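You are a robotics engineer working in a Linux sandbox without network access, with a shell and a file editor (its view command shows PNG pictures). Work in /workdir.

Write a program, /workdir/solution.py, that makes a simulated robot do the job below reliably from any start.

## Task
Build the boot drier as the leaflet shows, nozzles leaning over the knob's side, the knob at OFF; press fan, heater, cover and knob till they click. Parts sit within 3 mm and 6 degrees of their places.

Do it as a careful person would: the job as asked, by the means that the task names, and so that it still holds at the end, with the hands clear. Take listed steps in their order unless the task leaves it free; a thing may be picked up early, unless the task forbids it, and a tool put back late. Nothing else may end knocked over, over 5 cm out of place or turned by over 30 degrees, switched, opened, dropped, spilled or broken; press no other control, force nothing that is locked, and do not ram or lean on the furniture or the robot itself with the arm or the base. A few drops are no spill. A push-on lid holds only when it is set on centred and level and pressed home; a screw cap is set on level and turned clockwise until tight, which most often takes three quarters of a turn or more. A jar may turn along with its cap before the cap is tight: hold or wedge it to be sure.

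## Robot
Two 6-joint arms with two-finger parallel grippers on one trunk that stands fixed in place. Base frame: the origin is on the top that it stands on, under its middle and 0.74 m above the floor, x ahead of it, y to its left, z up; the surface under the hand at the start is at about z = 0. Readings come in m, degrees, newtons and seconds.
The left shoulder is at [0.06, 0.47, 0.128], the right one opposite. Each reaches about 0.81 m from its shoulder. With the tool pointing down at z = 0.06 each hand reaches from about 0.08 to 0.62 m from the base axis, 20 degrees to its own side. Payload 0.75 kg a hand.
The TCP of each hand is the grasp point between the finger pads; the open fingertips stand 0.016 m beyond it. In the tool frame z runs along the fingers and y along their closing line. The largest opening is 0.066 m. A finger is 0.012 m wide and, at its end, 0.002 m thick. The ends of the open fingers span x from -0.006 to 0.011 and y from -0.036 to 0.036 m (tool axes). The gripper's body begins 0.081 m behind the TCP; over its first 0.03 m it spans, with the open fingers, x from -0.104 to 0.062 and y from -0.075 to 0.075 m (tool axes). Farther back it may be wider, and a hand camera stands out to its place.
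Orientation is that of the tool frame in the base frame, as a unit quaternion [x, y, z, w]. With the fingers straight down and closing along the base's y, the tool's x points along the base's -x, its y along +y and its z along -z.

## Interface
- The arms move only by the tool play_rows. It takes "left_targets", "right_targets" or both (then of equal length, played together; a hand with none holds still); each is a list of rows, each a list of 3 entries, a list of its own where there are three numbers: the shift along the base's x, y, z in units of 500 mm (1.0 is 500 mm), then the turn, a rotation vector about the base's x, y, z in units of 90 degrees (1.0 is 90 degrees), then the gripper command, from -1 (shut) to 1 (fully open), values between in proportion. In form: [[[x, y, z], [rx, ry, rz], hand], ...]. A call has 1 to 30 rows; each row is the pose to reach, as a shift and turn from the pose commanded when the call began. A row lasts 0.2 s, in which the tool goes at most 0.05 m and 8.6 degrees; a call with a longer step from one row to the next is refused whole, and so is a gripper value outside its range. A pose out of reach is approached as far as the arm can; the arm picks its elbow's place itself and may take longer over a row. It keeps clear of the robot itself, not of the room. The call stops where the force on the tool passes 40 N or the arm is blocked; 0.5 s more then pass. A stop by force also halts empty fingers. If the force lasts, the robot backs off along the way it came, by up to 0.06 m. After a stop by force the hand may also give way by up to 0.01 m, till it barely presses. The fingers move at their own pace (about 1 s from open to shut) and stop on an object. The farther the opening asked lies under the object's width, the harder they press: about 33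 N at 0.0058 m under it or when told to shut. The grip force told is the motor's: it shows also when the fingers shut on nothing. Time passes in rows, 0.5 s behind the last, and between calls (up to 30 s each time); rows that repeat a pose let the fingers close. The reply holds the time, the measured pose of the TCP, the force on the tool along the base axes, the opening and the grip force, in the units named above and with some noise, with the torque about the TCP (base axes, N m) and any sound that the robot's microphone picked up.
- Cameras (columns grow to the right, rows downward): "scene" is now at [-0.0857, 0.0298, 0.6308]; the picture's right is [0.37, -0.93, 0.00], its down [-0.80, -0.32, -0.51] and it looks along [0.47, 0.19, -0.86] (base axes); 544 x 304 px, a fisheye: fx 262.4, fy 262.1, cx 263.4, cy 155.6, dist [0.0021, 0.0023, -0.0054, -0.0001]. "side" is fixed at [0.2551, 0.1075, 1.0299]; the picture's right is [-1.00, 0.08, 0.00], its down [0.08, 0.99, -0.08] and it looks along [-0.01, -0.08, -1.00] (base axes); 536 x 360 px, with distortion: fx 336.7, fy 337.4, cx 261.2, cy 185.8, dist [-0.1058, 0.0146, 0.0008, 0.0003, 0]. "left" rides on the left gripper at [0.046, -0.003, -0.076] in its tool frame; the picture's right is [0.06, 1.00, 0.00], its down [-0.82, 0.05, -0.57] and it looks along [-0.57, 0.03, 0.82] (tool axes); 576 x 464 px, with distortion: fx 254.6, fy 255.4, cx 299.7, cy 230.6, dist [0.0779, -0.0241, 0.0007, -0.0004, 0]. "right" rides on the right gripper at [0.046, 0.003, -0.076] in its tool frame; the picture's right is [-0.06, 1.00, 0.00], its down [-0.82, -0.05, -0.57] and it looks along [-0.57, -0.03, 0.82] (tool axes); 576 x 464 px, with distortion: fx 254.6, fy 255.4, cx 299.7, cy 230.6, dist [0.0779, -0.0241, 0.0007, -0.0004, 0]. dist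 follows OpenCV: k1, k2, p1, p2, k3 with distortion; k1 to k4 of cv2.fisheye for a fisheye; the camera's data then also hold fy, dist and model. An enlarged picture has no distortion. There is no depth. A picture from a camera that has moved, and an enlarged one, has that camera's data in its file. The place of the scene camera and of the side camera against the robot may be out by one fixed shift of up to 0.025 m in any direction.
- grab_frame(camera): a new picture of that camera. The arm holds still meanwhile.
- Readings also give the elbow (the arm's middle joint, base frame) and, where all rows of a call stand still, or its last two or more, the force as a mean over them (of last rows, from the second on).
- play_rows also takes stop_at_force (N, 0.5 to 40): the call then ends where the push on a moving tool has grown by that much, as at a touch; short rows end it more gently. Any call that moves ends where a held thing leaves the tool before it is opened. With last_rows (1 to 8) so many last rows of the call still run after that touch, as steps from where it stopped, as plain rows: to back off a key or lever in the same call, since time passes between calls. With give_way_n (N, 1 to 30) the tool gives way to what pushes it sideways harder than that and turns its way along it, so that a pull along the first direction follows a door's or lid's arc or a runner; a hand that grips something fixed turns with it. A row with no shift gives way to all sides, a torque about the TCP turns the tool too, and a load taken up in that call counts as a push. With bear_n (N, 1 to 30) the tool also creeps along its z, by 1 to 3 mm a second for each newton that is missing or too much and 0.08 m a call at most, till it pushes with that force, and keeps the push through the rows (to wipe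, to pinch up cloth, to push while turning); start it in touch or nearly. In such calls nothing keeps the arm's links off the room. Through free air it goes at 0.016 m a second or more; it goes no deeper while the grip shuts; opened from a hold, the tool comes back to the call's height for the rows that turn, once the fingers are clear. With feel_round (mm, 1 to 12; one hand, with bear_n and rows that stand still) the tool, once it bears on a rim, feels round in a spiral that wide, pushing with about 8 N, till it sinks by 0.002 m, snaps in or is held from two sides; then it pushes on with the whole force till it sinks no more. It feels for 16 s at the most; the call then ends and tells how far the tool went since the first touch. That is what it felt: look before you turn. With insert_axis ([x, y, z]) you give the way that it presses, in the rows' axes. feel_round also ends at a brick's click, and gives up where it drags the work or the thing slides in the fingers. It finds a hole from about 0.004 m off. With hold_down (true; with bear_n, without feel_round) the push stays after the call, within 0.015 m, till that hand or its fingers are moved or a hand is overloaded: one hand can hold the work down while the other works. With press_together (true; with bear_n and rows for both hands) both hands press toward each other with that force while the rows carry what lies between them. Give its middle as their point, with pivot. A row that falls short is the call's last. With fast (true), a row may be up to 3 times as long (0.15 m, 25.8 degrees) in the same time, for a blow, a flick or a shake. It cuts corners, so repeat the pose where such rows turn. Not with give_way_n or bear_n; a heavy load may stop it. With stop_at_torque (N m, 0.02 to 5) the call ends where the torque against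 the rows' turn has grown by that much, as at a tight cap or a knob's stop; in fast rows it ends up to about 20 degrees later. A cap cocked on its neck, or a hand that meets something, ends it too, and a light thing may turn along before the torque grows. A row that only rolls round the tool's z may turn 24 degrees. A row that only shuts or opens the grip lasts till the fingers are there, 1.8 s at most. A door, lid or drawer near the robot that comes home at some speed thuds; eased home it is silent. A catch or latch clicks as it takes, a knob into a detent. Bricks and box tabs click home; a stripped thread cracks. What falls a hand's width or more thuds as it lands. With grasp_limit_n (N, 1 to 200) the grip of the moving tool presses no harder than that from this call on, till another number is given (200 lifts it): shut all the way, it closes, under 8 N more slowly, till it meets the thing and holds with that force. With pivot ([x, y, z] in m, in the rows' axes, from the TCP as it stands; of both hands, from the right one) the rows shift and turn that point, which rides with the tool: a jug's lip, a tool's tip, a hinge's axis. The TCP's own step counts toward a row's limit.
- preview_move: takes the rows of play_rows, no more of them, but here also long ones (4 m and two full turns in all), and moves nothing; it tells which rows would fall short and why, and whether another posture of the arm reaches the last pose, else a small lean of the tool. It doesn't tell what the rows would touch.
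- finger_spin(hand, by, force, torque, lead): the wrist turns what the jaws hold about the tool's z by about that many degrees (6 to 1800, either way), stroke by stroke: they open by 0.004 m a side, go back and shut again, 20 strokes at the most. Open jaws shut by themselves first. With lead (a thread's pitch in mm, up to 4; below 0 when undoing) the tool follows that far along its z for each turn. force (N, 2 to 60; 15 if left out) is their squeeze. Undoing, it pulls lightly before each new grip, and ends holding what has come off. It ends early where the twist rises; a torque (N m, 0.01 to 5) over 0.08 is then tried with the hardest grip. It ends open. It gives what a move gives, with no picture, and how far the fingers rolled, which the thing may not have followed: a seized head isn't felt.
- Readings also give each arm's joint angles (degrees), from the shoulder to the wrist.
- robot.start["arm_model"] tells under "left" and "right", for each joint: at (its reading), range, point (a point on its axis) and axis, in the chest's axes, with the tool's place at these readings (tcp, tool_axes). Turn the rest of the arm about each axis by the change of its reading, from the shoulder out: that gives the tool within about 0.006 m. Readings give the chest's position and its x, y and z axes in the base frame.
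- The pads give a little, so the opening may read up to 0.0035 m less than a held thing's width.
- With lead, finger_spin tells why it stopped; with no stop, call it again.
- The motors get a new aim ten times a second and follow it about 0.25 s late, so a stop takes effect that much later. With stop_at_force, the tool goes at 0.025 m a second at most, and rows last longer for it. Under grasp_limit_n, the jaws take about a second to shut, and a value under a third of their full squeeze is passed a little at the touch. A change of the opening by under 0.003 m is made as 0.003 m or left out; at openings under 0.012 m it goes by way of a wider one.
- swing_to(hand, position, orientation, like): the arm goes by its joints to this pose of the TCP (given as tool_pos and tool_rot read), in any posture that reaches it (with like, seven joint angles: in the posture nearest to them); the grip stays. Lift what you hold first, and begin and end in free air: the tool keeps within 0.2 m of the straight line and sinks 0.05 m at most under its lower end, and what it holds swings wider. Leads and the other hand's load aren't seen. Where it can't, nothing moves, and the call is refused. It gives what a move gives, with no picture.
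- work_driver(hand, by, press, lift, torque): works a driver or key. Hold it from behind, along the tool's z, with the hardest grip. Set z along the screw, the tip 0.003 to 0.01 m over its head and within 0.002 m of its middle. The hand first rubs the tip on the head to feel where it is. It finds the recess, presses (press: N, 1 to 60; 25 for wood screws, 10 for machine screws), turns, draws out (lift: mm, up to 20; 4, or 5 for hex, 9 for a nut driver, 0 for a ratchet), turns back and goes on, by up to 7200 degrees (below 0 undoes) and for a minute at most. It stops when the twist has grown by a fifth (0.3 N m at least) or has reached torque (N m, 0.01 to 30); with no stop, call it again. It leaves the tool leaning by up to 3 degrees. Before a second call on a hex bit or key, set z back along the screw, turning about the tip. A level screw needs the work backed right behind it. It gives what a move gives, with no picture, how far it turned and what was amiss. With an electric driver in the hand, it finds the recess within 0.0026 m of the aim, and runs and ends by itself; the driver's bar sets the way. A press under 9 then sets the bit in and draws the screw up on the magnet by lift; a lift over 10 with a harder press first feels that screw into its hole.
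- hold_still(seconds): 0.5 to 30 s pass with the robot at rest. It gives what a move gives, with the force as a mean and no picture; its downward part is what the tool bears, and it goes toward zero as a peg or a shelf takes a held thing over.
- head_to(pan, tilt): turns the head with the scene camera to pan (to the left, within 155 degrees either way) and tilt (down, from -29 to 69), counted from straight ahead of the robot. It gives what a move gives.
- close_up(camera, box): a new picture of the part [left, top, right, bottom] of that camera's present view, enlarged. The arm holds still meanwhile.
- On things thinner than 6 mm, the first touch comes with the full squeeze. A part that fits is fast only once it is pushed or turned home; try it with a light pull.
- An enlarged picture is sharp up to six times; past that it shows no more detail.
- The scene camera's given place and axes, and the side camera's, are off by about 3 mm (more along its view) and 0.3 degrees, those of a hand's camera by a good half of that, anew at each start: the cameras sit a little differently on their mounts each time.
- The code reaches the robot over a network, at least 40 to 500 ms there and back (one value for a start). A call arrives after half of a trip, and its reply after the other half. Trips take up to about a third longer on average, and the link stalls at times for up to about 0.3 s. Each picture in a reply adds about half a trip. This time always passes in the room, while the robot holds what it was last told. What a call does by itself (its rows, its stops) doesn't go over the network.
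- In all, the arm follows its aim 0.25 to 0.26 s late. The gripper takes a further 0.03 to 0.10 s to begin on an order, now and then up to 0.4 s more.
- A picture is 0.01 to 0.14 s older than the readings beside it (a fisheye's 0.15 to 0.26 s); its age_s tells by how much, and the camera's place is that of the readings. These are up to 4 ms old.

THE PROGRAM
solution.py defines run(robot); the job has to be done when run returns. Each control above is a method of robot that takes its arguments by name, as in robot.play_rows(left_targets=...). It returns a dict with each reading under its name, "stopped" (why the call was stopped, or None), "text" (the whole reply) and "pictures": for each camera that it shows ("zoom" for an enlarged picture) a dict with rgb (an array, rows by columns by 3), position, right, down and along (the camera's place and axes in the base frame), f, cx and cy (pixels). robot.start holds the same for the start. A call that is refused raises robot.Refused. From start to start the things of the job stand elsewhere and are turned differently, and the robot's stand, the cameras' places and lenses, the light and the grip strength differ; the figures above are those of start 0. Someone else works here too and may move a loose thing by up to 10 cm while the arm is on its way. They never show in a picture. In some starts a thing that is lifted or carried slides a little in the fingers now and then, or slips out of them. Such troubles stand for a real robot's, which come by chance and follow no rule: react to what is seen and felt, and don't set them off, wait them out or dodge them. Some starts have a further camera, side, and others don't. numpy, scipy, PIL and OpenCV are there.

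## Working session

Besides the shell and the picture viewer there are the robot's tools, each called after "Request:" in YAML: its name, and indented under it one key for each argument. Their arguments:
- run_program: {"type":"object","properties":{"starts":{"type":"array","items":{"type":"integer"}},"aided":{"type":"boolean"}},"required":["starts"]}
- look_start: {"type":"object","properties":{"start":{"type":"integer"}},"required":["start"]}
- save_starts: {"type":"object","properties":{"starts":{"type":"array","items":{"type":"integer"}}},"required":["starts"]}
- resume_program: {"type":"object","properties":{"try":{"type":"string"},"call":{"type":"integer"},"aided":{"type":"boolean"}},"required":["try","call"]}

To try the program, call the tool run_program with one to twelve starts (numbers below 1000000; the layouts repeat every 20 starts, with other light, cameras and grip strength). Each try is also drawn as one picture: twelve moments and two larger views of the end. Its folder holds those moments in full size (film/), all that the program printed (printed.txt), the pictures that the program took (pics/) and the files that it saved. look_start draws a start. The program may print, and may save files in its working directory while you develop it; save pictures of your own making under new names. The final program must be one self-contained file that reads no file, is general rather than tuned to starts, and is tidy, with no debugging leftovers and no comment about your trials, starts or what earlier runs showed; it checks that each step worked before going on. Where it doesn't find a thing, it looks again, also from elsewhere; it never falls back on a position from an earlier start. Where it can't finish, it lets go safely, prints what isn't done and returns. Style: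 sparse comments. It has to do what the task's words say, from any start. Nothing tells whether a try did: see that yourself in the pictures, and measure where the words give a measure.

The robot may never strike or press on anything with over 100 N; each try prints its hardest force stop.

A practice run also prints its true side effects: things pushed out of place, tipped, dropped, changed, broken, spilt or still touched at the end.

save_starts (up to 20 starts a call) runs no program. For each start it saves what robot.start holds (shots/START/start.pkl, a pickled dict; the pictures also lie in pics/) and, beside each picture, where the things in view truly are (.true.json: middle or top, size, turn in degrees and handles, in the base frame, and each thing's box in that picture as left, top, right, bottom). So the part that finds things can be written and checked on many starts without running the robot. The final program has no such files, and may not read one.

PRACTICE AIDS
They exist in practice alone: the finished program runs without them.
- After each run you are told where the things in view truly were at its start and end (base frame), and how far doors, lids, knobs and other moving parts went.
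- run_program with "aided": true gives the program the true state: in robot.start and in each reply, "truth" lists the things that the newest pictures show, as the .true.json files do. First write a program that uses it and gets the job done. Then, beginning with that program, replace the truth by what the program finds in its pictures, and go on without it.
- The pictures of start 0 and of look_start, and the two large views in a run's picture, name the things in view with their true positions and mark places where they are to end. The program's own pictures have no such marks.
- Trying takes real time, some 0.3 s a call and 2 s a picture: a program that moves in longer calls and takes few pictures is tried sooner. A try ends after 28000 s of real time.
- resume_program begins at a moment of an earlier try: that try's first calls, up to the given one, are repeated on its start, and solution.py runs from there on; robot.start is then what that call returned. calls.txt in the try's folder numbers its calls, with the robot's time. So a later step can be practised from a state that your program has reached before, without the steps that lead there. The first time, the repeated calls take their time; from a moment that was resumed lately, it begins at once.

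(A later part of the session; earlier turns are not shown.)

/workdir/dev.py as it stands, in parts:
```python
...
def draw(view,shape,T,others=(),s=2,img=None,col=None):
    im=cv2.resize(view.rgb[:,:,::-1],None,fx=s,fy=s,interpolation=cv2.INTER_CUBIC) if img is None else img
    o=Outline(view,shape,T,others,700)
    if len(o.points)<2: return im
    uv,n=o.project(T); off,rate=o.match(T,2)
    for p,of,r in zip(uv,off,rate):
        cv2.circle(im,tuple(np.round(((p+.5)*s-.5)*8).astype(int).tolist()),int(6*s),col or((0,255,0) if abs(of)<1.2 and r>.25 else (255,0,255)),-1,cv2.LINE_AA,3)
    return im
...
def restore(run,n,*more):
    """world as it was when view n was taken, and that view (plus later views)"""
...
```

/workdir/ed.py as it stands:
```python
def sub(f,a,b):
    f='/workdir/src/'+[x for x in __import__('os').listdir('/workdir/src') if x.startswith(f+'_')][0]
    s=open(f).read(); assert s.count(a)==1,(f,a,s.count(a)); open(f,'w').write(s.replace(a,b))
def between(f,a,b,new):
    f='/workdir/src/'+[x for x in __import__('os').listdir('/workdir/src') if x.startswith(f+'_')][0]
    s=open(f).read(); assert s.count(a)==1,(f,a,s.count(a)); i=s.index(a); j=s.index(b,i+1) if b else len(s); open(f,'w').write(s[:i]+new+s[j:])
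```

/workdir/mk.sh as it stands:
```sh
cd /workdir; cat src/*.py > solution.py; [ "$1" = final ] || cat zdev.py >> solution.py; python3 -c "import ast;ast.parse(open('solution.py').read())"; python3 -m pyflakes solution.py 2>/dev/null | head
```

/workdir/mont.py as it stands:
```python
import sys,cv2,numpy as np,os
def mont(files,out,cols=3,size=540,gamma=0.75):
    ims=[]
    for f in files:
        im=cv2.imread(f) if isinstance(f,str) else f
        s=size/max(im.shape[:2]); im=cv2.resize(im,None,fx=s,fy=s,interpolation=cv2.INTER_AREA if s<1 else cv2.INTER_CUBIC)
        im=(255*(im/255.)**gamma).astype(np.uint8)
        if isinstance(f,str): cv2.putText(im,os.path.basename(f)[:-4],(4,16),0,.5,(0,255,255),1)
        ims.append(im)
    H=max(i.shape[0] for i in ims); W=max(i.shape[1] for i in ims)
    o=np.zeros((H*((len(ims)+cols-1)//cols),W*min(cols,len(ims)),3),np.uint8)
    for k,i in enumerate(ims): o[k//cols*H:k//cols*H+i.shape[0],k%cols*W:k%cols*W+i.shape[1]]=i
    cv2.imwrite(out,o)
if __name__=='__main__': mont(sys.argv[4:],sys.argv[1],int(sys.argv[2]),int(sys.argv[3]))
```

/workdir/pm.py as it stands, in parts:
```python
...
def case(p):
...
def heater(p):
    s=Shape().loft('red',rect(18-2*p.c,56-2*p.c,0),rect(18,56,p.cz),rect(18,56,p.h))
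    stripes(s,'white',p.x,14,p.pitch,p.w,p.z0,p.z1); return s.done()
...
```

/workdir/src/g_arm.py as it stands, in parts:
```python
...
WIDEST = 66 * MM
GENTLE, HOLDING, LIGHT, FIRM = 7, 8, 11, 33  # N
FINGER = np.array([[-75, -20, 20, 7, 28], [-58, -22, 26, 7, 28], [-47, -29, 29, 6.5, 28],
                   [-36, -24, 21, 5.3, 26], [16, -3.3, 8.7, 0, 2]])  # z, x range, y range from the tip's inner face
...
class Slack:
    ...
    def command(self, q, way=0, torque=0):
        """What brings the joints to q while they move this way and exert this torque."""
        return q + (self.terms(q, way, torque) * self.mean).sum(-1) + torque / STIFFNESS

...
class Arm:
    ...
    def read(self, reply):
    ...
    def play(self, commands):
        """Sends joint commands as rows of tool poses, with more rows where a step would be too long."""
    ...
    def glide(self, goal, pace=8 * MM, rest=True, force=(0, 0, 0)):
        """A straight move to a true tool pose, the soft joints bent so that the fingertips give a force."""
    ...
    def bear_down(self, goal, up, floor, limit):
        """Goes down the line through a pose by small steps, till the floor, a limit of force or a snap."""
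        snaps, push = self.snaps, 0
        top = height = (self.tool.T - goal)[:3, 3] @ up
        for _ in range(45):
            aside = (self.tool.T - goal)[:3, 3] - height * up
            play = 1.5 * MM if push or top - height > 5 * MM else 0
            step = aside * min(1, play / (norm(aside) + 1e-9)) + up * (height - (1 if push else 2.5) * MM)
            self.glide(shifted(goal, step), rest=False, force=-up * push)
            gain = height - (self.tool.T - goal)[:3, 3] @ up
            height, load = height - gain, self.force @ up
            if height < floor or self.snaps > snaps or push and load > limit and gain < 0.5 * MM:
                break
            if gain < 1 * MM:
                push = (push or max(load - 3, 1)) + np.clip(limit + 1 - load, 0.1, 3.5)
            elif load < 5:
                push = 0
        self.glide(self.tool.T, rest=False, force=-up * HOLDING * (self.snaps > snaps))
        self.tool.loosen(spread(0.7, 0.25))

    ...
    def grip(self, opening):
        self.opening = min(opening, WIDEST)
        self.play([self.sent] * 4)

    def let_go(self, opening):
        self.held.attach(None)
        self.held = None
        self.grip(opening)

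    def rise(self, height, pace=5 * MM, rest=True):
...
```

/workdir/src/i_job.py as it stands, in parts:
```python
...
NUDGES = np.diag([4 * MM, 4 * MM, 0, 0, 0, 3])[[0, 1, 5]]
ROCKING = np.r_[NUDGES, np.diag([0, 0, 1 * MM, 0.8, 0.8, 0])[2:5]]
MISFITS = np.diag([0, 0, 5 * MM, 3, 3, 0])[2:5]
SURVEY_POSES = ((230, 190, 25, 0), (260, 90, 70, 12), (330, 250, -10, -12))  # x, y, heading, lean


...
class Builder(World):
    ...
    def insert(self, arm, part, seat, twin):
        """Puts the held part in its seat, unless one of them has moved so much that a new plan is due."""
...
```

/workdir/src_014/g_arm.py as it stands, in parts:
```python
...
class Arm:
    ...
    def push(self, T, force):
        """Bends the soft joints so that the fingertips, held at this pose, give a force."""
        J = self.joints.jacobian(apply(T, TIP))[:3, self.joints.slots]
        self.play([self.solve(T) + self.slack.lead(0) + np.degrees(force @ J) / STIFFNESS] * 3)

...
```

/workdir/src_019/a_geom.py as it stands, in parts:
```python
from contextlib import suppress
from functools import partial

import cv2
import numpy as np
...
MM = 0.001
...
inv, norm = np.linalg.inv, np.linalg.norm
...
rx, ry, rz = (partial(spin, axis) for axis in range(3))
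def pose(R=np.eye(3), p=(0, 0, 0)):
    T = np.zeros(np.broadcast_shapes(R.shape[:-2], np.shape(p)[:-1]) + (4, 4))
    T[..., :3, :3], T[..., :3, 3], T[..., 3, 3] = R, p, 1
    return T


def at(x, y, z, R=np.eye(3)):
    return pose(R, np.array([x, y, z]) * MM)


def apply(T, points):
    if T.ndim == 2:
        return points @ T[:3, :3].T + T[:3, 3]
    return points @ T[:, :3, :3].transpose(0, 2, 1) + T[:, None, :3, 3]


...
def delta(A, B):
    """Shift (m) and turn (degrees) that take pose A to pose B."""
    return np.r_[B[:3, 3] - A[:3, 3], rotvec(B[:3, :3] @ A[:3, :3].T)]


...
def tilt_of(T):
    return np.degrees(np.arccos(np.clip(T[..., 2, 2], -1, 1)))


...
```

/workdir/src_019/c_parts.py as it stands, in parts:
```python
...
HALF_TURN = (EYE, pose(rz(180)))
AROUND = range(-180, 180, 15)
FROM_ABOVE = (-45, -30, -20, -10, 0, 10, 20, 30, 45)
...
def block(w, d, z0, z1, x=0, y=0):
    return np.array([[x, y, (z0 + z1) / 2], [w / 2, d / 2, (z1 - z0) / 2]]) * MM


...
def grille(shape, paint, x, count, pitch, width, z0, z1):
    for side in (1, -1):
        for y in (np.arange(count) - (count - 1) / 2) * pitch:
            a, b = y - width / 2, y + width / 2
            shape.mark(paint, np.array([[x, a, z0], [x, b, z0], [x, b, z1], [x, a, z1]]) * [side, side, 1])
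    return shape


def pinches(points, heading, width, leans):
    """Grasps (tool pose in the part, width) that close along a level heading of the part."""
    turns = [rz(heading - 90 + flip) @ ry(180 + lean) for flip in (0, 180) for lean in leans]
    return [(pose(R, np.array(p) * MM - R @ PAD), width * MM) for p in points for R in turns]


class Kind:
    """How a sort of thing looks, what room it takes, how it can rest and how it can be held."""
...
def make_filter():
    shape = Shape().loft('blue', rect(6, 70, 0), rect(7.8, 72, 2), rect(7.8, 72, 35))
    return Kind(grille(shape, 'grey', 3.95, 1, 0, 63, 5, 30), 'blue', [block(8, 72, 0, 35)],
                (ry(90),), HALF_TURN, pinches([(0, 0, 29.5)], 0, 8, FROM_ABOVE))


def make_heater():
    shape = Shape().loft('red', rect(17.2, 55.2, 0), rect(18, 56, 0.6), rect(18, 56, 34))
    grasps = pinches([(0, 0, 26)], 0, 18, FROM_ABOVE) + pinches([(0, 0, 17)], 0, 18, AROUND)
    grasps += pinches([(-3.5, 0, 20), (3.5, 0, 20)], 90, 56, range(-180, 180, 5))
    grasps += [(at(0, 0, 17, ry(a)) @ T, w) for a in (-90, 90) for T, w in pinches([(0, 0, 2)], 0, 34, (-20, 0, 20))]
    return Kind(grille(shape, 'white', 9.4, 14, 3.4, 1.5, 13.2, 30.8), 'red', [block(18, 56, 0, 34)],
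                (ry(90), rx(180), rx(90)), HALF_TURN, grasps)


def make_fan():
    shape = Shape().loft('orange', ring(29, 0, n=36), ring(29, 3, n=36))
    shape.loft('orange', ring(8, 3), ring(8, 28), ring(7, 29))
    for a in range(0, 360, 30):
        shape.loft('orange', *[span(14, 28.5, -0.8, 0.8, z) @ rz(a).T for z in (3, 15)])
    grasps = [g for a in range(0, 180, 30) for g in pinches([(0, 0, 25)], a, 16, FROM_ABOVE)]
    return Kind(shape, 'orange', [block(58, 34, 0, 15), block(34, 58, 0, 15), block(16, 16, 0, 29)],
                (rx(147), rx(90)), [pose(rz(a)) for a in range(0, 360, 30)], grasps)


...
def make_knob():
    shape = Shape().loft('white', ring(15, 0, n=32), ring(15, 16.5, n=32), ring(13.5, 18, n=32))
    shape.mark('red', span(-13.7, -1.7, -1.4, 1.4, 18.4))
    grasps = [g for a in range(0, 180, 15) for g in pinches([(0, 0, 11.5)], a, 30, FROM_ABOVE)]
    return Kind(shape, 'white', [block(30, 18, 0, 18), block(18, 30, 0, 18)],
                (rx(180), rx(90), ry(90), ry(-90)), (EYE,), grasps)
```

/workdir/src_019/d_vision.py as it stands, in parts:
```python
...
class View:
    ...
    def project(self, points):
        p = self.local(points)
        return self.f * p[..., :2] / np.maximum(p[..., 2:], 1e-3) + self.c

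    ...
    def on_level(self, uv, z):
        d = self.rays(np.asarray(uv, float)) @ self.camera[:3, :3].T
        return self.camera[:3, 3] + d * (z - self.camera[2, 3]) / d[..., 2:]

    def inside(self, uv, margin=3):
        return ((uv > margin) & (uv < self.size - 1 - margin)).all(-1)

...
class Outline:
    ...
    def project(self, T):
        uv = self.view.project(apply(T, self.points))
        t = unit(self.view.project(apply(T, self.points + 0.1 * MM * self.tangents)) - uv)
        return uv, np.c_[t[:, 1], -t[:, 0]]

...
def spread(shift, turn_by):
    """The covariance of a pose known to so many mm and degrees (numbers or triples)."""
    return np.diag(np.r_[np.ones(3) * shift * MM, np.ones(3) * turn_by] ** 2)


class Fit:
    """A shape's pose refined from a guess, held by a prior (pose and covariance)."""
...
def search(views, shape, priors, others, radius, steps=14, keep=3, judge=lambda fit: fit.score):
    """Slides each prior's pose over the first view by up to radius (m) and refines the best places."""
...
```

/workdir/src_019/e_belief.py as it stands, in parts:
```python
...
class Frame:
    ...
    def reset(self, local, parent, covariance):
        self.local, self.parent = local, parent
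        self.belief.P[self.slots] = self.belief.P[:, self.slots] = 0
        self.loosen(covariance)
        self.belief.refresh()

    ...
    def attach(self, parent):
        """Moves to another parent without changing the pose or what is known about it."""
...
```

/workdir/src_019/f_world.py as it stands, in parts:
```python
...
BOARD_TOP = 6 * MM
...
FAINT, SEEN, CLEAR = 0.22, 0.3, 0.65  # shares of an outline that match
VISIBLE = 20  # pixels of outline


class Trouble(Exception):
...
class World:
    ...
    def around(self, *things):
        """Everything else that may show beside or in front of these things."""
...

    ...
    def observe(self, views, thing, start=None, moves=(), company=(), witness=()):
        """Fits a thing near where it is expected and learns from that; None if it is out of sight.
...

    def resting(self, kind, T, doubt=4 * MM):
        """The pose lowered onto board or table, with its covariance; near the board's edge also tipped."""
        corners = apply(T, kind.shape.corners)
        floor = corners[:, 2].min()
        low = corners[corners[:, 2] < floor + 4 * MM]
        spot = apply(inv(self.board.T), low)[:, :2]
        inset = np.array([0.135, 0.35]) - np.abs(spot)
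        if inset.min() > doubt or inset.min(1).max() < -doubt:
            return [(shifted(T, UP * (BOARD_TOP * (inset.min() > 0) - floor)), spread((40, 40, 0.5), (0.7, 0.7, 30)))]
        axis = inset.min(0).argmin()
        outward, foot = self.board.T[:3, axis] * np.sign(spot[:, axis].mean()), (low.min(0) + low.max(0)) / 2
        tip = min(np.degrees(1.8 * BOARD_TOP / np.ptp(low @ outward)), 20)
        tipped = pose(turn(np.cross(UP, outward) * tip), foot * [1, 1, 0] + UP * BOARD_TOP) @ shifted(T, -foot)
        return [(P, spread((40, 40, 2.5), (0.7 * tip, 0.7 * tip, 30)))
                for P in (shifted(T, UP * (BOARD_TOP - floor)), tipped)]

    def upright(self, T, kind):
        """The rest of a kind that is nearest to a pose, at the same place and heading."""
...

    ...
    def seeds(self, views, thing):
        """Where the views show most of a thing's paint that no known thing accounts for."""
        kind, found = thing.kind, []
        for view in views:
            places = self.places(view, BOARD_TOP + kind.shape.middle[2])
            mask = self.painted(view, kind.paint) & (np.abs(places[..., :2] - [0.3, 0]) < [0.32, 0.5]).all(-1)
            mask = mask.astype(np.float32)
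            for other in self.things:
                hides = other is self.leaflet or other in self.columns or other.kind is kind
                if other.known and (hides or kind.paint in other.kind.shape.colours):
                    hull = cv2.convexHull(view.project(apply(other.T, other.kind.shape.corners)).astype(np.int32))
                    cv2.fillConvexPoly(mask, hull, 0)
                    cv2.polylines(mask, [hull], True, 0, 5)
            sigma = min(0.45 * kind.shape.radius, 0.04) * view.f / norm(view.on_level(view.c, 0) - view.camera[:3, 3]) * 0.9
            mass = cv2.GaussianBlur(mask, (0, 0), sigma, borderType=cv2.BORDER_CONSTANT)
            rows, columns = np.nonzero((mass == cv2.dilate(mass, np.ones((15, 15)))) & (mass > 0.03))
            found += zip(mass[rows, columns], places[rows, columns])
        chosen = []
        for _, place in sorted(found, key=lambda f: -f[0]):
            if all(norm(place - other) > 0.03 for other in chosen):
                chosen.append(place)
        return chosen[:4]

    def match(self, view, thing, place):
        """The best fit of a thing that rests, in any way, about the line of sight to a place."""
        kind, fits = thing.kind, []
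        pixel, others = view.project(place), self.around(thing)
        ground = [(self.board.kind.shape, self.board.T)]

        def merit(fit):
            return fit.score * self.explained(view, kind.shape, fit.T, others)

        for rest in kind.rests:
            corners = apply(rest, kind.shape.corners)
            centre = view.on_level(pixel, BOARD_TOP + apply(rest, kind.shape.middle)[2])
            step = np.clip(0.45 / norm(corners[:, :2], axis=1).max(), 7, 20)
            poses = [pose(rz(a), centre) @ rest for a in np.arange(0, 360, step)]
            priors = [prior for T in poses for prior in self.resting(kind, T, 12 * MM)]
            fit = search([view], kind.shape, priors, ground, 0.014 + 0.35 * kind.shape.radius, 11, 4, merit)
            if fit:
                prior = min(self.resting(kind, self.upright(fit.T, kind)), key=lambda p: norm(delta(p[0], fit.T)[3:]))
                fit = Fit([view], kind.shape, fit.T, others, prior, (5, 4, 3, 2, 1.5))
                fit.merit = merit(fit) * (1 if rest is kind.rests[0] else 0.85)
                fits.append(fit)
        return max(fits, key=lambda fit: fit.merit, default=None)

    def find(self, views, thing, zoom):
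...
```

```bash
cd /workdir && cat src/d_vision.py src/b_shape.py
```

```text
# ---------------------------------------------------------------- fitting shapes to pictures

OPPONENT = np.array([[1 / 3, 1 / 3, 1 / 3], [1, -1, 0], [0.5, 0.5, -1]], np.float32)


class View:
    """An undistorted picture and the pose of its camera."""

    def __init__(self, picture, frame):
        self.rgb, self.frame = picture['rgb'], frame
        self.f, self.c = picture['f'], np.array([picture['cx'], picture['cy']])
        self.size = np.array(self.rgb.shape[1::-1])
        self.blurred = {}

    @property
    def camera(self):
        return self.frame.T

    def smooth(self, sigma):
        if sigma not in self.blurred:
            self.blurred[sigma] = cv2.GaussianBlur(self.rgb.astype(np.float32), (0, 0), sigma)
        return self.blurred[sigma]

    def local(self, points):
        return (points - self.camera[:3, 3]) @ self.camera[:3, :3]

    def project(self, points):
        p = self.local(points)
        return self.f * p[..., :2] / np.maximum(p[..., 2:], 1e-3) + self.c

    def rays(self, uv):
        return np.concatenate([(uv - self.c) / self.f, np.ones_like(uv[..., :1])], -1)

    def on_level(self, uv, z):
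        d = self.rays(np.asarray(uv, float)) @ self.camera[:3, :3].T
        return self.camera[:3, 3] + d * (z - self.camera[2, 3]) / d[..., 2:]

    def inside(self, uv, margin=3):
        return ((uv > margin) & (uv < self.size - 1 - margin)).all(-1)

    def sample(self, uv, sigma):
        return cv2.remap(self.smooth(sigma), uv.astype(np.float32), None, cv2.INTER_LINEAR,
                         borderMode=cv2.BORDER_REPLICATE)

    def cast(self, scene, uv):
        """Depth, expected log colour and index in the scene of what these pixels show."""
        rays = self.rays(uv).astype(np.float32)
        nearness = np.zeros(len(uv), np.float32)
        colour = np.tile(PAINT['table'], (len(uv), 1))
        owner = np.full(len(uv), -1)
        for index, (shape, T) in enumerate(scene):
            centre = self.local(apply(T, shape.middle))
            close = np.flatnonzero(norm(np.cross(unit(rays), centre), axis=1) < shape.radius)
            if not len(close):
                continue
            normals = shape.normals @ T[:3, :3].T
            tris = self.local(apply(T, shape.tris))
            sides = np.cross(tris[:, [1, 2, 0]], tris[:, [2, 0, 1]])
            volume = (sides[:, 0] * tris[:, 0]).sum(1)
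            front = np.flatnonzero(volume < -1e-13)
            if not len(front):
                continue
            sides = (sides[front] / volume[front, None, None]).astype(np.float32)
            u, v, w = (rays[close] @ sides[:, k].T for k in range(3))
            hits = np.where(np.minimum(np.minimum(u, v), w) >= 0, u + v + w, 0)
            first = hits.argmax(1)
            near = hits[np.arange(len(close)), first] * (0.7 if index and shape.backdrop else 1)
            won = near > nearness[close]
            rows, face = close[won], front[first[won]]
            shade = np.log(0.5 + 0.5 * np.clip(normals[face, 2], -0.3, 1))
            nearness[rows], owner[rows] = near[won], index
            colour[rows] = shape.paints[face] + shade[:, None]
        return 1 / np.maximum(nearness, 1e-3), colour, owner


class Outline:
    """Points on the edges of a shape that a view should show, with the expected colour step."""

    def __init__(self, view, shape, T, others=(), count=500, reach=1.5, margin=3):
        eye = apply(inv(T), view.camera[:3, 3])
        left = ((eye - shape.a) * shape.left).sum(1) > 0
        right = ((eye - shape.a) * shape.right).sum(1) > 0
        edge = np.flatnonzero((left != right) | (left & shape.sharp))
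        span = shape.b[edge] - shape.a[edge]
        sight = (shape.a[edge] + shape.b[edge]) / 2 - eye
        length = norm(np.cross(span, unit(sight)), axis=1) / np.maximum(norm(sight, axis=1), 0.04)
        ends, total = np.cumsum(length * view.f), length.sum() * view.f
        pitch = max(2.5, total / (8 * count))
        marks = np.arange(0.5, total - 0.5, pitch)
        k = np.searchsorted(ends, marks)
        along = 1 - (ends[k] - marks) / (length[k] * view.f)
        points = shape.a[edge[k]] + along[:, None] * span[k]
        world = apply(T, points)
        keep = np.flatnonzero(view.inside(view.project(world), margin) & (view.local(world)[:, 2] > 0.02))
        stride = max(1, len(keep) // (2 * count))
        keep = keep[::stride]
        self.view, self.edge, self.pitch = view, edge[k[keep]], pitch * stride
        self.points, self.tangents = points[keep], unit(span[k[keep]])
        scene = [(shape, T), *others]
        world = apply(T, self.points + 0.1 * MM * (shape.left + shape.right)[self.edge])
        depth = view.cast(scene, view.project(world))[0]
        self.keep(depth > view.local(world)[:, 2] - 1.0 * MM)
        uv, normal = self.project(T)
        _, colour, owner = view.cast(scene, np.concatenate([uv + d * reach * normal for d in (1, -1, 2.2, -2.2)]))
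        colour, owner = colour.reshape(4, -1, 3) @ OPPONENT.T, owner.reshape(4, -1)
        self.step = (colour[0] - colour[1]).astype(np.float32)
        size = (self.step ** 2).sum(1)
        narrow = ((colour[:2] - colour[2:]) ** 2).sum((0, 2)) > 0.5 * size
        self.trust = size / (size + 0.12) * np.where(narrow, 0.3, 1)
        upright = (np.abs(shape.left @ T[2, :3]) < 0.5) & (np.abs(shape.right @ T[2, :3]) < 0.5)
        corner = (upright & (shape.left != shape.right).any(1))[self.edge]
        self.rim = owner[0] != owner[1]
        self.keep((owner[:2] == 0).any(0) & (self.rim | (size > 1e-4) | corner))

    def keep(self, mask):
        for name, value in vars(self).items():
            if isinstance(value, np.ndarray):
                setattr(self, name, value[mask])

    def weights(self):
        """Points on one edge err together, so those of a long edge count less."""
        return (1 + np.bincount(self.edge)[self.edge] * self.pitch / 25) ** -0.5

    def evidence(self):
        """The length in pixels of all that should show clearly."""
        return self.trust @ self.weights() * self.pitch

    def project(self, T):
        uv = self.view.project(apply(T, self.points))
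        t = unit(self.view.project(apply(T, self.points + 0.1 * MM * self.tangents)) - uv)
        return uv, np.c_[t[:, 1], -t[:, 0]]

    def rate(self, step):
        """How well seen colour steps (points x places x 3) agree with the expected ones, 0 to 1."""
        size = np.sqrt((step * step).sum(-1)) + 1e-6
        cos = np.einsum('nsk,nk->ns', step, unit(self.step)) / size
        trust = self.trust[:, None]
        strength = size * size / (size * size + (0.05 + 0.12 * norm(self.step, axis=1)[:, None]) ** 2)
        return strength * ((1 - trust) * 0.7 + trust * np.maximum(cos, 0) ** 2)

    def match(self, T, window):
        """The likeliest edge across each point: its offset in pixels and its weight."""
        uv, normal = self.project(T)
        sigma, stride = (1.0, 1.0) if window < 8 else (2.0, 2.0)
        half = int(2 * window / stride) + 4
        offsets = np.arange(-half, half + 1) * stride
        line = uv[:, None] + offsets[:, None] * normal[:, None]
        side = 1.5 * sigma * np.c_[-normal[:, 1], normal[:, 0]][:, None]
        a, b = self.view.sample(line + side, sigma), self.view.sample(line - side, sigma)
        profile = (a + b + self.view.sample(line, sigma)) / 3
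        slope = norm(profile[:, 2:] - profile[:, :-2], axis=2)
        before, peak, after = slope[:, :-2], slope[:, 1:-1], slope[:, 2:]
        logs = np.log(profile + 8) @ OPPONENT.T
        skew = norm(a - b, axis=2)[:, 2:-2] / (1.5 * peak + 1)
        rate = self.rate(logs[:, 4:] - logs[:, :-4]) / (1 + (2 * skew) ** 2)
        rate *= (peak >= before) & (peak > after) & self.view.inside(line[:, 2:-2], 2)
        best = (rate * np.exp(-0.5 * (offsets[2:-2] / window) ** 2)).argmax(1)
        rows = np.arange(len(uv))
        before, peak, after = before[rows, best], peak[rows, best], after[rows, best]
        fine = np.clip(0.5 * (after - before) / np.maximum(2 * peak - before - after, 1e-6), -1, 1)
        return offsets[2:-2][best] + fine * stride, rate[rows, best]

    def jacobian(self, T):
        """Pixels across each edge per shift (m) and turn (degrees) of the shape."""
        world = apply(T, self.points)
        p, normal = self.view.local(world), self.project(T)[1]
        g = np.c_[normal, -(normal * p[:, :2]).sum(1) / p[:, 2]] * self.view.f / p[:, 2:]
        g = g @ self.view.camera[:3, :3].T
        return np.c_[g, np.radians(np.cross(world - T[:3, 3], g))]

    def scan(self, T, radius, stride):
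        """The mean rating of the outline for each shift of it in the picture."""
        uv, normal = self.project(T)
        steps = np.arange(-int(radius / stride), int(radius / stride) + 1) * stride
        shifts = np.stack(np.meshgrid(steps, steps), -1).reshape(-1, 2)
        places, reach = uv[:, None] + shifts, (0.8 * stride + 0.5) * normal[:, None]
        sigma = max(1.0, round(0.5 * stride))
        a, b = self.view.sample(places + reach, sigma), self.view.sample(places - reach, sigma)
        rate = self.rate(np.log((a + 8) / (b + 8)) @ OPPONENT.T)
        return shifts, (rate * self.trust[:, None]).sum(0) / (self.trust.sum() + 1)


def spread(shift, turn_by):
    """The covariance of a pose known to so many mm and degrees (numbers or triples)."""
    return np.diag(np.r_[np.ones(3) * shift * MM, np.ones(3) * turn_by] ** 2)


class Fit:
    """A shape's pose refined from a guess, held by a prior (pose and covariance)."""

    def __init__(self, views, shape, T, others, prior, windows, count=400):
        mean, known = prior[0], inv(prior[1])
        self.T, self.covariance, self.prior, self.score, self.support, self.seen = T, prior[1], prior, 0, 0, 0
        for k, window in enumerate(windows):
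            if k % 2 == 0:
                outlines = [Outline(view, shape, T, others, count) for view in views]
                outlines = [o for o in outlines if len(o.points) > 5]
                if not outlines:
                    return
            offset, rate = map(np.concatenate, zip(*(o.match(T, window) for o in outlines)))
            J = np.concatenate([o.jacobian(T) for o in outlines])
            trust = np.concatenate([o.trust for o in outlines])
            weight = np.concatenate([o.weights() / o.weights().mean() for o in outlines])
            share = weight * min(1, 60 / len(J)) / max(0.5, window / 3) ** 2
            pull, d = delta(T, mean), np.zeros(6)
            for width in (1.5, 1, 0.7, 0.5, 0.4):
                w = share * rate * (0.25 + trust) / (1 + ((offset - J @ d) / (width * window)) ** 2) ** 2
                H = J.T @ (J * w[:, None])
                d = np.linalg.solve(H + known, J.T @ (w * offset) + known @ pull)
            T = moved(T, d)
        good = rate * np.exp(-0.5 * ((offset - J @ d) / max(1.0, 0.5 * window)) ** 2)
        rim = np.concatenate([o.rim for o in outlines])
        trust = trust * weight * np.where(rim, 1, min(1, (trust[rim].sum() + 5) / (trust[~rim].sum() + 5)))
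        self.T, self.covariance = T, inv(H + known)
        self.seen, self.score = len(J), (good * trust).sum() / (trust.sum() + 1)
        self.support = self.score * sum(o.evidence() for o in outlines)


def search(views, shape, priors, others, radius, steps=14, keep=3, judge=lambda fit: fit.score):
    """Slides each prior's pose over the first view by up to radius (m) and refines the best places."""
    view, found = views[0], []
    for prior in priors:
        T = prior[0]
        pixels = radius * view.f / max(view.local(apply(T, shape.middle))[2], 0.08)
        stride = max(2.0, pixels / steps)
        outline = Outline(view, shape, T, others, 110 if len(priors) == 1 else 60, min(stride, 3))
        if len(outline.points) < 10:
            continue
        depth = np.median(view.local(apply(T, outline.points))[:, 2])
        shifts, score = outline.scan(T, pixels, stride)
        for _ in range(keep if len(priors) == 1 else 1):
            k = score.argmax()
            found.append((score[k], shifted(T, view.camera[:3, :2] @ shifts[k] * depth / view.f), prior, stride))
            score[norm(shifts - shifts[k], axis=1) < 2.5 * stride] = 0
    found.sort(key=lambda f: -f[0])
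    fits = [Fit(views, shape, T, others, prior, (2 * stride, 1.4 * stride, stride, 3, 2), 150)
            for _, T, prior, stride in found[:keep]]
    return max(fits, key=judge, default=None)


# ---------------------------------------------------------------- shapes

PAINT = {name: np.log(np.array(rgb, float) + 8) for name, rgb in dict(
    black=(30, 30, 30), dark=(72, 74, 77), white=(215, 215, 212), grey=(186, 186, 181),
    steel=(115, 115, 114), vent=(92, 92, 97), orange=(205, 118, 55), red=(160, 66, 60), blue=(72, 112, 170),
    teal=(80, 142, 141), wood=(160, 120, 80), board=(76, 93, 86), table=(175, 165, 145)).items()}


def rect(w, d, z, x=0, y=0):
    return np.array([[x - w / 2, y - d / 2, z], [x + w / 2, y - d / 2, z],
                     [x + w / 2, y + d / 2, z], [x - w / 2, y + d / 2, z]], float)


def ring(r, z, x=0, y=0, n=24):
    a = np.arange(n) * 2 * np.pi / n
    return np.c_[x + r * np.cos(a), y + r * np.sin(a), np.full(n, z)]


class Shape:
    """A surface of flat faces, given in mm, with the edges that show in a picture."""

    def __init__(self):
        self.faces, self.edges, self.colours, self.backdrop = [], [], set(), False

    def face(self, points, paint):
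        p = points * MM
        self.colours.add(paint)
        normal = unit(np.cross(p - p[0], np.roll(p, -1, 0) - p[0]).sum(0))
        self.faces += [(p[[0, k, k + 1]], normal, PAINT[paint]) for k in range(1, len(p) - 1)]
        return [(a, b, normal) for a, b in zip(p, np.roll(p, -1, 0))]

    def loft(self, paint, *rings, caps=True, soft=False):
        sides = []
        for low, high in zip(rings, rings[1:]):
            for k in range(len(low)):
                sides += self.face(np.array([low[k - 1], low[k], high[k], high[k - 1]]), paint)
        if caps:
            sides += self.face(rings[0][::-1], paint) + self.face(rings[-1], paint)
        seen = {}
        for a, b, normal in sides:
            other = seen.pop((b.tobytes(), a.tobytes()), None)
            if other is None:
                seen[a.tobytes(), b.tobytes()] = normal
            elif np.cross(normal, other) @ (b - a) > 1e-9:
                self.edges.append((a, b, normal, other, not soft and normal @ other < 0.95))
        return self

    def mark(self, paint, points):
        self.edges += [(a, b, n, n, True) for a, b, n in self.face(points, paint)]
        return self

    def done(self):
        self.tris, self.normals, self.paints = map(np.array, zip(*self.faces))
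        self.a, self.b, self.left, self.right, self.sharp = map(np.array, zip(*self.edges))
        return self.bound(np.unique(self.tris.reshape(-1, 3), axis=0))

    def bound(self, corners):
        self.corners, self.middle = corners, (corners.min(0) + corners.max(0)) / 2
        self.radius = norm(corners - self.middle, axis=1).max()
        return self


def merge(pieces):
    """One shape made of several placed ones."""
    whole = Shape()
    for names, place in ((('tris', 'a', 'b', 'corners'), apply), (('paints', 'sharp'), lambda T, v: v),
                         (('normals', 'left', 'right'), lambda T, v: v @ T[:3, :3].T)):
        for name in names:
            setattr(whole, name, np.concatenate([place(T, getattr(shape, name)) for shape, T in pieces]))
    return whole.bound(whole.corners)
```

```bash
cd /workdir && for f in runs/01[3-9]_*/log.txt runs/020_*/log.txt; do awk -v f=$f '/PICK/{p=$0} /grip 0 ->/{g=$2} /left the tool|in the hand as it was/ && /TROUBLE/{print f, "|", p, "| grip at", g, "|", substr($0,1,70)}' $f; done | cut -c1-220; grep -c PICK runs/01[3-9]_*/log.txt runs/020_*/log.txt | awk -F: '{s+=$2;n++} END{print s,n}'; grep -h "in hand" runs/019_*/log.txt runs/020_*/log.txt | wc -l; grep -h JUMP runs/019_*/log.txt runs/020_*/log.txt | cut -c1-120 | head -40
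```

```text
runs/015_start0/log.txt | 37 98 PICK left filter 8 lean 0 [407.1 195.6  23.8] tilt 0 | grip at 121 | 54 131 TROUBLE ("the filter isn't in the hand as it was",)
runs/015_start0/log.txt | 37 98 PICK left filter 8 lean 0 [407.1 195.6  23.8] tilt 0 | grip at 121 | 76 162 TROUBLE ("the filter isn't in the hand as it was",)
runs/015_start0/log.txt | 37 98 PICK left filter 8 lean 0 [407.1 195.6  23.8] tilt 0 | grip at 121 | 98 193 TROUBLE ("the filter isn't in the hand as it was",)
runs/015_start0/log.txt | 37 98 PICK left filter 8 lean 0 [407.1 195.6  23.8] tilt 0 | grip at 121 | 120 224 TROUBLE ("the filter isn't in the hand as it was",)
runs/015_start0/log.txt | 37 98 PICK left filter 8 lean 0 [407.1 195.6  23.8] tilt 0 | grip at 121 | 145 259 TROUBLE ("the filter isn't in the hand as it was",)
runs/015_start0/log.txt | 245 409 PICK left heater 56 lean 55 [371.3 253.9  14.9] tilt 90 | grip at 434 | 256 439 TROUBLE ('stopped in row 8 (left hand): the held thing left th
runs/015_start0/log.txt | 462 740 PICK right cover 40 lean 10 [ 335.1 -159.5   22.2] tilt 0 | grip at 762 | 475 766 TROUBLE ('stopped in row 8 (right hand): the held thing left t
runs/015_start0/log.txt | 889 1503 PICK left knob 30 lean 0 [118.8 182.3   9. ] tilt 0 | grip at 1547 | 902 1552 TROUBLE ("the knob isn't in the hand as it was",)
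runs/015_start0/log.txt | 889 1503 PICK left knob 30 lean 0 [118.8 182.3   9. ] tilt 0 | grip at 1547 | 923 1585 TROUBLE ("the knob isn't in the hand as it was",)
runs/015_start0/log.txt | 889 1503 PICK left knob 30 lean 0 [118.8 182.3   9. ] tilt 0 | grip at 1547 | 944 1618 TROUBLE ("the knob isn't in the hand as it was",)
runs/015_start0/log.txt | 889 1503 PICK left knob 30 lean 0 [118.8 182.3   9. ] tilt 0 | grip at 1547 | 965 1652 TROUBLE ("the knob isn't in the hand as it was",)
runs/015_start0/log.txt | 889 1503 PICK left knob 30 lean 0 [118.8 182.3   9. ] tilt 0 | grip at 1547 | 986 1686 TROUBLE ("the knob isn't in the hand as it was",)
runs/015_start0/log.txt | 889 1503 PICK left knob 30 lean 0 [118.8 182.3   9. ] tilt 0 | grip at 1547 | 1007 1719 TROUBLE ("the knob isn't in the hand as it was",)
runs/015_start0/log.txt | 889 1503 PICK left knob 30 lean 0 [118.8 182.3   9. ] tilt 0 | grip at 1547 | 1009 1727 TROUBLE ("the knob isn't in the hand as it was",)
runs/019_start11/log.txt | 213 381 PICK left heater 18 lean 1 [339.9 119.9  22.9] tilt 1 | grip at 405 | 228 409 TROUBLE ('stopped in row 7 (left hand): the held thing left th
runs/020_start49/log.txt | 207 428 PICK right heater 56 lean 55 [140.7  79.    9.3] tilt 90 | grip at 457 | 227 474 TROUBLE ('stopped in row 30 (right hand): the held thing left 
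runs/020_start49/log.txt | 280 580 PICK right heater 18 lean 0 [ 120.6 -140.2   17.1] tilt 0 | grip at 609 | 304 630 TROUBLE ('stopped in row 6 (right hand): the held thing left t
429 42
267
342 612    obs v127 case+ True 0.49 128 [-1.8 -2.4  0.9 -2.4 -0.4 -0.4] JUMP from 0.41
517 873    obs v177 case+ True 0.54 263 [ 0.1 -0.2 -0.1  0.  -0.1 -0. ] JUMP from 0.49
92 161    obs v36 case True 0.55 468 [-0.3  0.1 -0.4  0.2  1.8  0.1] JUMP from 0.42
136 230    obs v51 case+ True 0.48 718 [ 1.   0.3 -1.6  0.2  2.3 -0. ] JUMP from 0.42
150 251    obs v55 case+ True 0.45 790 [ 0.4  0.3  1.4  0.  -3.5  0. ] JUMP from 0.29
154 265    obs v57 heater True 0.45 401 [-40.  -20.2   0.2  -0.2  -0.1   2.8] JUMP from 0.00
158 279    obs v58 heater True 0.66 649 [-6.8  0.5 -0.4 -0.1  0.1 -0.2] JUMP from 0.48
285 484    obs v100 case+ True 0.41 508 [ 0.  -0.1 -1.5  0.   3.3 -0. ] JUMP from 0.23
86 168    obs v38 case True 0.65 417 [-0.5 -0.2  0.8  0.1  0.  -0. ] JUMP from 0.60
303 547    obs v123 case+ True 0.38 121 [-3.9 -0.1  2.7  1.1  4.5  0.1] JUMP from 0.30
319 570    obs v125 case+ True 0.62 105 [ 1.  -0.7  0.5 -1.2 -2.6  0.3] JUMP from 0.33
329 583    obs v127 case+ True 0.35 236 [-3.   1.   2.   0.7 -2.1  0.2] JUMP from 0.24
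126 213    obs v45 case True 0.54 825 [ 3.1  4.4  0.   0.   0.1 -1.7] JUMP from 0.08
284 456    obs v101 case+ True 0.55 107 [ 0.2 -0.9  1.1 -1.5 -0.6 -0.2] JUMP from 0.42
259 434    obs v97 case+ True 0.58 160 [-1.   0.8  1.5  1.1  0.6  0.1] JUMP from 0.48
96 188    obs v33 case True 0.50 152 [-0.5 -0.4  0.5 -1.4 -1.3 -0.3] JUMP from 0.44
300 564    obs v92 case+ True 0.59 60 [-0.5  0.7  1.7  1.1  0.6  0. ] JUMP from 0.41
277 460    obs v84 case+ True 0.44 112 [ 3.  -0.6 -0.1 -2.9 -0.8 -0. ] JUMP from 0.31
311 500    obs v92 case+ True 0.45 177 [-2.3  0.5  0.4  2.6  0.6  0.1] JUMP from 0.36
495 770    obs v144 nozzle True 0.32 403 [ 2.   0.7  0.5 -0.2 -0.6  3.1] JUMP from 0.22
292 562    obs v89 case+ True 0.61 164 [-0.7 -0.5  0.5 -0.3  0.3 -0.1] JUMP from 0.54
270 429    obs v86 case+ True 0.57 110 [ 0.9 -0.6  1.3 -1.7 -0.2 -0. ] JUMP from 0.47
482 943    obs v197 heater True 0.60 174 [-9.1  1.7 12.5  0.5 -0.  -0.9] JUMP from 0.33
94 172    obs v33 case True 0.57 448 [-0.   0.3 -1.2  0.2  2.4  0. ] JUMP from 0.40
99 182    obs v35 case+ True 0.54 593 [-0.3 -0.2  1.5 -0.  -2.4  0. ] JUMP from 0.48
143 252    obs v48 case+ True 0.50 729 [-0.  -0.1 -1.3  0.1  3.  -0. ] JUMP from 0.43
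155 271    obs v50 case+ True 0.46 790 [ 0.5  0.3  0.9  0.  -3.1  0. ] JUMP from 0.33
277 487    obs v81 case+ True 0.38 481 [-0.2 -0.1 -1.2 -0.1  3.  -0. ] JUMP from 0.32
602 1040    obs v169 case+ True 0.62 55 [ 2.3  1.   2.2  1.6 -3.4 -0. ] JUMP from 0.47
633 1092    obs v178 case+ True 0.56 278 [-2.5  0.1 -3.4 -0.8  4.1  0.4] JUMP from 0.25
```

```bash
cd /workdir && cat > /tmp/e2.py <<'EOF'
import sys; sys.path.insert(0,'/workdir')
from ed import *
sub('g',"""        self.glide(self.tool.T, rest=False, force=-up * HOLDING * (self.snaps > snaps))
        self.tool.loosen""","""        if not (self.held and self.snaps > snaps):
            self.play([self.slack.command(self.q)] * 3)
        self.tool.loosen""")
sub('g','''        """Goes down the line through a pose by small steps, till the floor, a limit of force or a snap."""
''','''        """Goes down the line through a pose by small steps, till the floor, a limit of force or a snap.

        On a held part that has snapped in the push stays, since easing off could pull it out again."""
''')
sub('g',"GENTLE, HOLDING, LIGHT, FIRM = 7, 8, 11, 33  # N\n","")
sub('i',"MISFITS = np.diag([0, 0, 5 * MM, 3, 3, 0])[2:5]\n","MISFITS = np.diag([0, 0, 5 * MM, 3, 3, 0])[2:5]\nGENTLE, LIGHT, FIRM = 7, 11, 33  # N\n")
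sub('g',"""        self.held.attach(None)
        self.held = None
        self.grip(opening)
""",'''        """Opens the fingers and eases off any push."""
        self.held.attach(None)
        self.held, self.opening = None, opening
        self.play([*np.linspace(self.sent, self.slack.command(self.q), 4), self.slack.command(self.q)][1:])
''')
# parts that land on the case
sub('f',"VISIBLE = 20  # pixels of outline\n","VISIBLE = 20  # pixels of outline\nPERCHES = np.array([16, 40, 64]) * MM  # heights in and on the case\n")
sub('f','''    def resting(self, kind, T, doubt=4 * MM):
        """The pose lowered onto board or table, with its covariance; near the board's edge also tipped."""
''','''    def over_case(self, point):
        return self.case.known and (np.abs(apply(inv(self.case.T), point)[:2] + [0, 0.026]) < [0.108, 0.072]).all()

    def resting(self, kind, T, doubt=4 * MM):
        """The pose lowered onto board or table, with its covariance; near the board's edge also tipped."""
        if self.over_case(apply(T, kind.shape.middle)):
            return [(T, spread((40, 40, 15), (12, 12, 30)))]
''')
between('f',"""        for rest in kind.rests:
            corners = apply(rest, kind.shape.corners)
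""","""        return max(fits, key=lambda fit: fit.merit, default=None)""","""        for rest, perched in product(kind.rests, (False, True)):
            middle = apply(rest, kind.shape.middle)
            feet = [view.on_level(pixel, z + middle[2]) - middle for z in (PERCHES if perched else [BOARD_TOP])]
            step = np.clip(0.45 / norm(apply(rest, kind.shape.corners)[:, :2], axis=1).max(), 7, 20)
            poses = [pose(rz(a), foot) @ rest for foot in feet for a in np.arange(0, 360, step)
                     if not perched or self.over_case(foot)]
            priors = [prior for T in poses for prior in self.resting(kind, T, 12 * MM)]
            radius = 0.014 + 0.35 * kind.shape.radius
            fit = search([view], kind.shape, priors, others if perched else ground, radius, 11, 4, merit)
            if fit:
                prior = min(self.resting(kind, self.upright(fit.T, kind)), key=lambda p: norm(delta(p[0], fit.T)[3:]))
                fit = Fit([view], kind.shape, fit.T, others, prior, (5, 4, 3, 2, 1.5))
                fit.merit = merit(fit) * 0.85 ** (perched + (rest is not kind.rests[0]))
                fits.append(fit)
""")
sub('a',"from functools import partial\n","from functools import partial\nfrom itertools import product\n")
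sub('f',"""                hides = other is self.leaflet or other in self.columns or other.kind is kind
                if other.known and (hides or kind.paint in other.kind.shape.colours):
""","""                alike = kind.paint in (['dark'] if other is self.case else other.kind.shape.colours)
                if other.known and (alike or other is self.leaflet or other in self.columns):
""")
# more ways to hold parts that have fallen
between('c',"""    return Kind(grille(shape, 'grey', 3.95""","""def make_heater""","""    grasps = pinches([(0, 0, 29.5)], 0, 8, FROM_ABOVE) + pinches([(0, y, 22) for y in (-25, 25)], 0, 8, AROUND)
    grasps += [(at(0, 0, 17.5, ry(90)) @ T, w) for T, w in pinches([(0, 0, -7), (0, 0, 7)], 0, 35, AROUND)]
    return Kind(grille(shape, 'grey', 3.95, 1, 0, 63, 5, 30), 'blue', [block(8, 72, 0, 35)],
                (ry(90), rx(90), rx(180)), HALF_TURN, grasps)


""")
sub('c',"""pinches([(0, 0, 25)], a, 16, FROM_ABOVE)]
""","""pinches([(0, 0, 25)], a, 16, FROM_ABOVE)]
    grasps += pinches([(0, 0, 7)], 0, 57, range(-180, 180, 5))
""")
sub('c',"""pinches([(0, 0, 11.5)], a, 30, FROM_ABOVE)]
""","""pinches([(0, 0, 11.5)], a, 30, FROM_ABOVE)]
    grasps += [g for a in (0, 90) for g in pinches([(0, 0, 6.5)], a, 30, (135, 180, 225))]
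""")
EOF
python3 /tmp/e2.py && bash mk.sh && ls *.py && grep -n "TROUBLE\|obs v" runs/020_start49/log.txt | sed -n '/630 TROUBLE/,/713/p' | cut -c1-110 | head -32
```

```text
b1.py
b2.py
ba.py
dev.py
e1.py
e2.py
e3.py
e4.py
e5.py
ed.py
exp1.py
exp2.py
exp3.py
grid.py
k1.py
k2.py
lib0.py
m1.py
m2.py
m3.py
m4.py
m5.py
m6.py
m7.py
mont.py
p1.py
p2.py
p3.py
p4.py
p5.py
p6.py
pm.py
s1.py
s2.py
s3.py
sh.py
solution.py
t1.py
t2.py
t3.py
t4.py
t5.py
t6.py
t7.py
t8.py
t9.py
zdev.py
373:304 630 TROUBLE ('stopped in row 6 (right hand): the held thing left the tool; the commanded pose is now t
376:314 648    obs v95 case+ True 0.42 771 [-0.3 -0.1  0.3 -0.1  0.   0. ] 
377:315 648    obs v96 cover True 0.66 645 [ 0.4  0.1 -0.4  0.1 -0.   0. ] 
378:316 648    obs v97 tube True 0.55 360 [-0.3  0.2  0.6 -0.  -0.  -0. ] 
379:317 648    obs v98 tube True 0.56 398 [-0.8  0.5  1.   0.   0.   0.1] 
380:318 648    obs v99 nozzle True 0.57 348 [-0.2  0.2  0.4 -0.  -0.  -0. ] 
381:319 648    obs v100 nozzle True 0.60 258 [ 0.1 -0.2 -0.2 -0.   0.   0. ] 
382:320 648    obs v101 knob True 0.75 156 [ 2.1  1.8 -3.5 -0.1  0.1  0. ] 
383:329 664    obs v107 case+ True 0.40 769 [-0.   0.9  0.6  0.  -0.   0. ] 
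384:330 664    obs v108 cover True 0.67 1167 [ 0.   0.  -0.5  0.1 -0.  -0. ] 
385:331 664    obs v109 tube True 0.55 310 [-0.2  0.2  0.5  0.  -0.  -0. ] 
386:332 664    obs v110 tube True 0.60 336 [-0.4  0.3  0.6  0.   0.   0.1] 
387:333 664    obs v111 nozzle True 0.56 316 [-0.1  0.1 -0.  -0.  -0.  -0. ] 
388:334 664    obs v112 nozzle True 0.65 260 [ 0.5  0.5 -0.3  0.  -0.   0. ] 
389:335 664    obs v113 knob True 0.74 175 [ 1.9  1.5 -3.4 -0.1  0.1  0.1] 
390:344 680    obs v119 case+ True 0.41 731 [-0.5 -1.6 -0.4 -0.1  0.1  0. ] 
391:345 680    obs v120 cover True 0.68 685 [ 0.6 -0.1 -0.8  0.   0.   0. ] 
392:346 680    obs v121 tube True 0.56 396 [ 0.3  0.   0.1 -0.1 -0.   0. ] 
393:347 680    obs v122 tube True 0.59 445 [-0.4  0.2  0.6 -0.   0.   0.1] 
394:348 680    obs v123 nozzle True 0.59 385 [-0.2  0.3  0.6 -0.   0.1  0. ] 
395:349 680    obs v124 nozzle True 0.59 211 [ 0.2 -0.5  0.1 -0.   0.  -0. ] 
396:350 680    obs v125 knob True 0.75 130 [ 2.   1.9 -3.  -0.   0.   0. ] 
397:353 680    obs v126 heater True 0.34 373 [-0.7  0.1  2.5 -0.1 -0.8  0.4] 
398:354 680    obs v129 filter True 0.46 163 [ 0.7  0.2 -1.4  0.1  0.1 -0.1] 
399:355 680    obs v130 fan True 0.43 599 [-0.2 -0.1  0.1  0.  -0.1  0. ] 
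404:360 713    obs v131 board+ True 0.46 351 [-0.2  0.1 -0.7 -0.1 -0.   0.1] 
```

```bash
cd /workdir && cat > /tmp/e3.py <<'EOF'
import sys; sys.path.insert(0,'/workdir')
from ed import *
sub('c',"""    grasps = pinches([(0, 0, 29.5)], 0, 8, FROM_ABOVE) + pinches([(0, y, 22) for y in (-25, 25)], 0, 8, AROUND)
""","""    grasps = pinches([(0, 0, 29.5)], 0, 8, FROM_ABOVE)
""")
sub('c',"(ry(90), rx(90), rx(180)), HALF_TURN, grasps)","(ry(90), rx(90)), HALF_TURN, grasps)")
sub('c',"pinches([(0, 0, 7)], 0, 57, range(-180, 180, 5))","pinches([(0, 0, 12)], 0, 57, range(-180, 180, 5))")
EOF
python3 /tmp/e3.py; bash mk.sh; cat > f1.py <<'EOF'
exec(open('dev.py').read())
w,*vs=restore('020_start49',124,117,118,126,127,128)
def zoom(place,r):
    ok=[v for v in vs if v.inside(v.project(place),40)]
    return max(ok,key=lambda v:v.f)
print(np.array(w.seeds(vs[:2],w.heater))*1e3)
t=time.time(); print(w.find(vs[:2],w.heater,zoom),w.heater.middle*1e3,tilt_of(w.heater.T),time.time()-t)
print(np.sqrt(np.diag(w.belief.between(w.heater,w.case,w.heater.middle)[1]))*U)
T=w.heater.T; P=w.belief.P[w.heater.slots,w.heater.slots]
w2,v=restore('020_start49',131)
w2.heater.reset(T,None,P)
print(w2.observe([v],w2.heater,moves=NUDGES),w2.heater.middle*1e3,tilt_of(w2.heater.T))
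cv2.imwrite('v/m.png',np.hstack([cv2.resize(draw(x,ww.heater.kind.shape,ww.heater.T,ww.around(ww.heater)),(600,600)) for x,ww in((zoom(w.heater.middle,0),w),(v,w2))]))
EOF
python3 f1.py
```

```text
[[369.46 -36.63  23.  ]
 [334.97  23.05  23.  ]
 [381.45  34.05  23.  ]]
True [319.6  -33.88  75.31] 83.50601958655557 3.143739938735962
[4.98 0.48 6.66 0.23 4.53 0.46]
False [319.6  -33.88  75.31] 83.50601958655557
```

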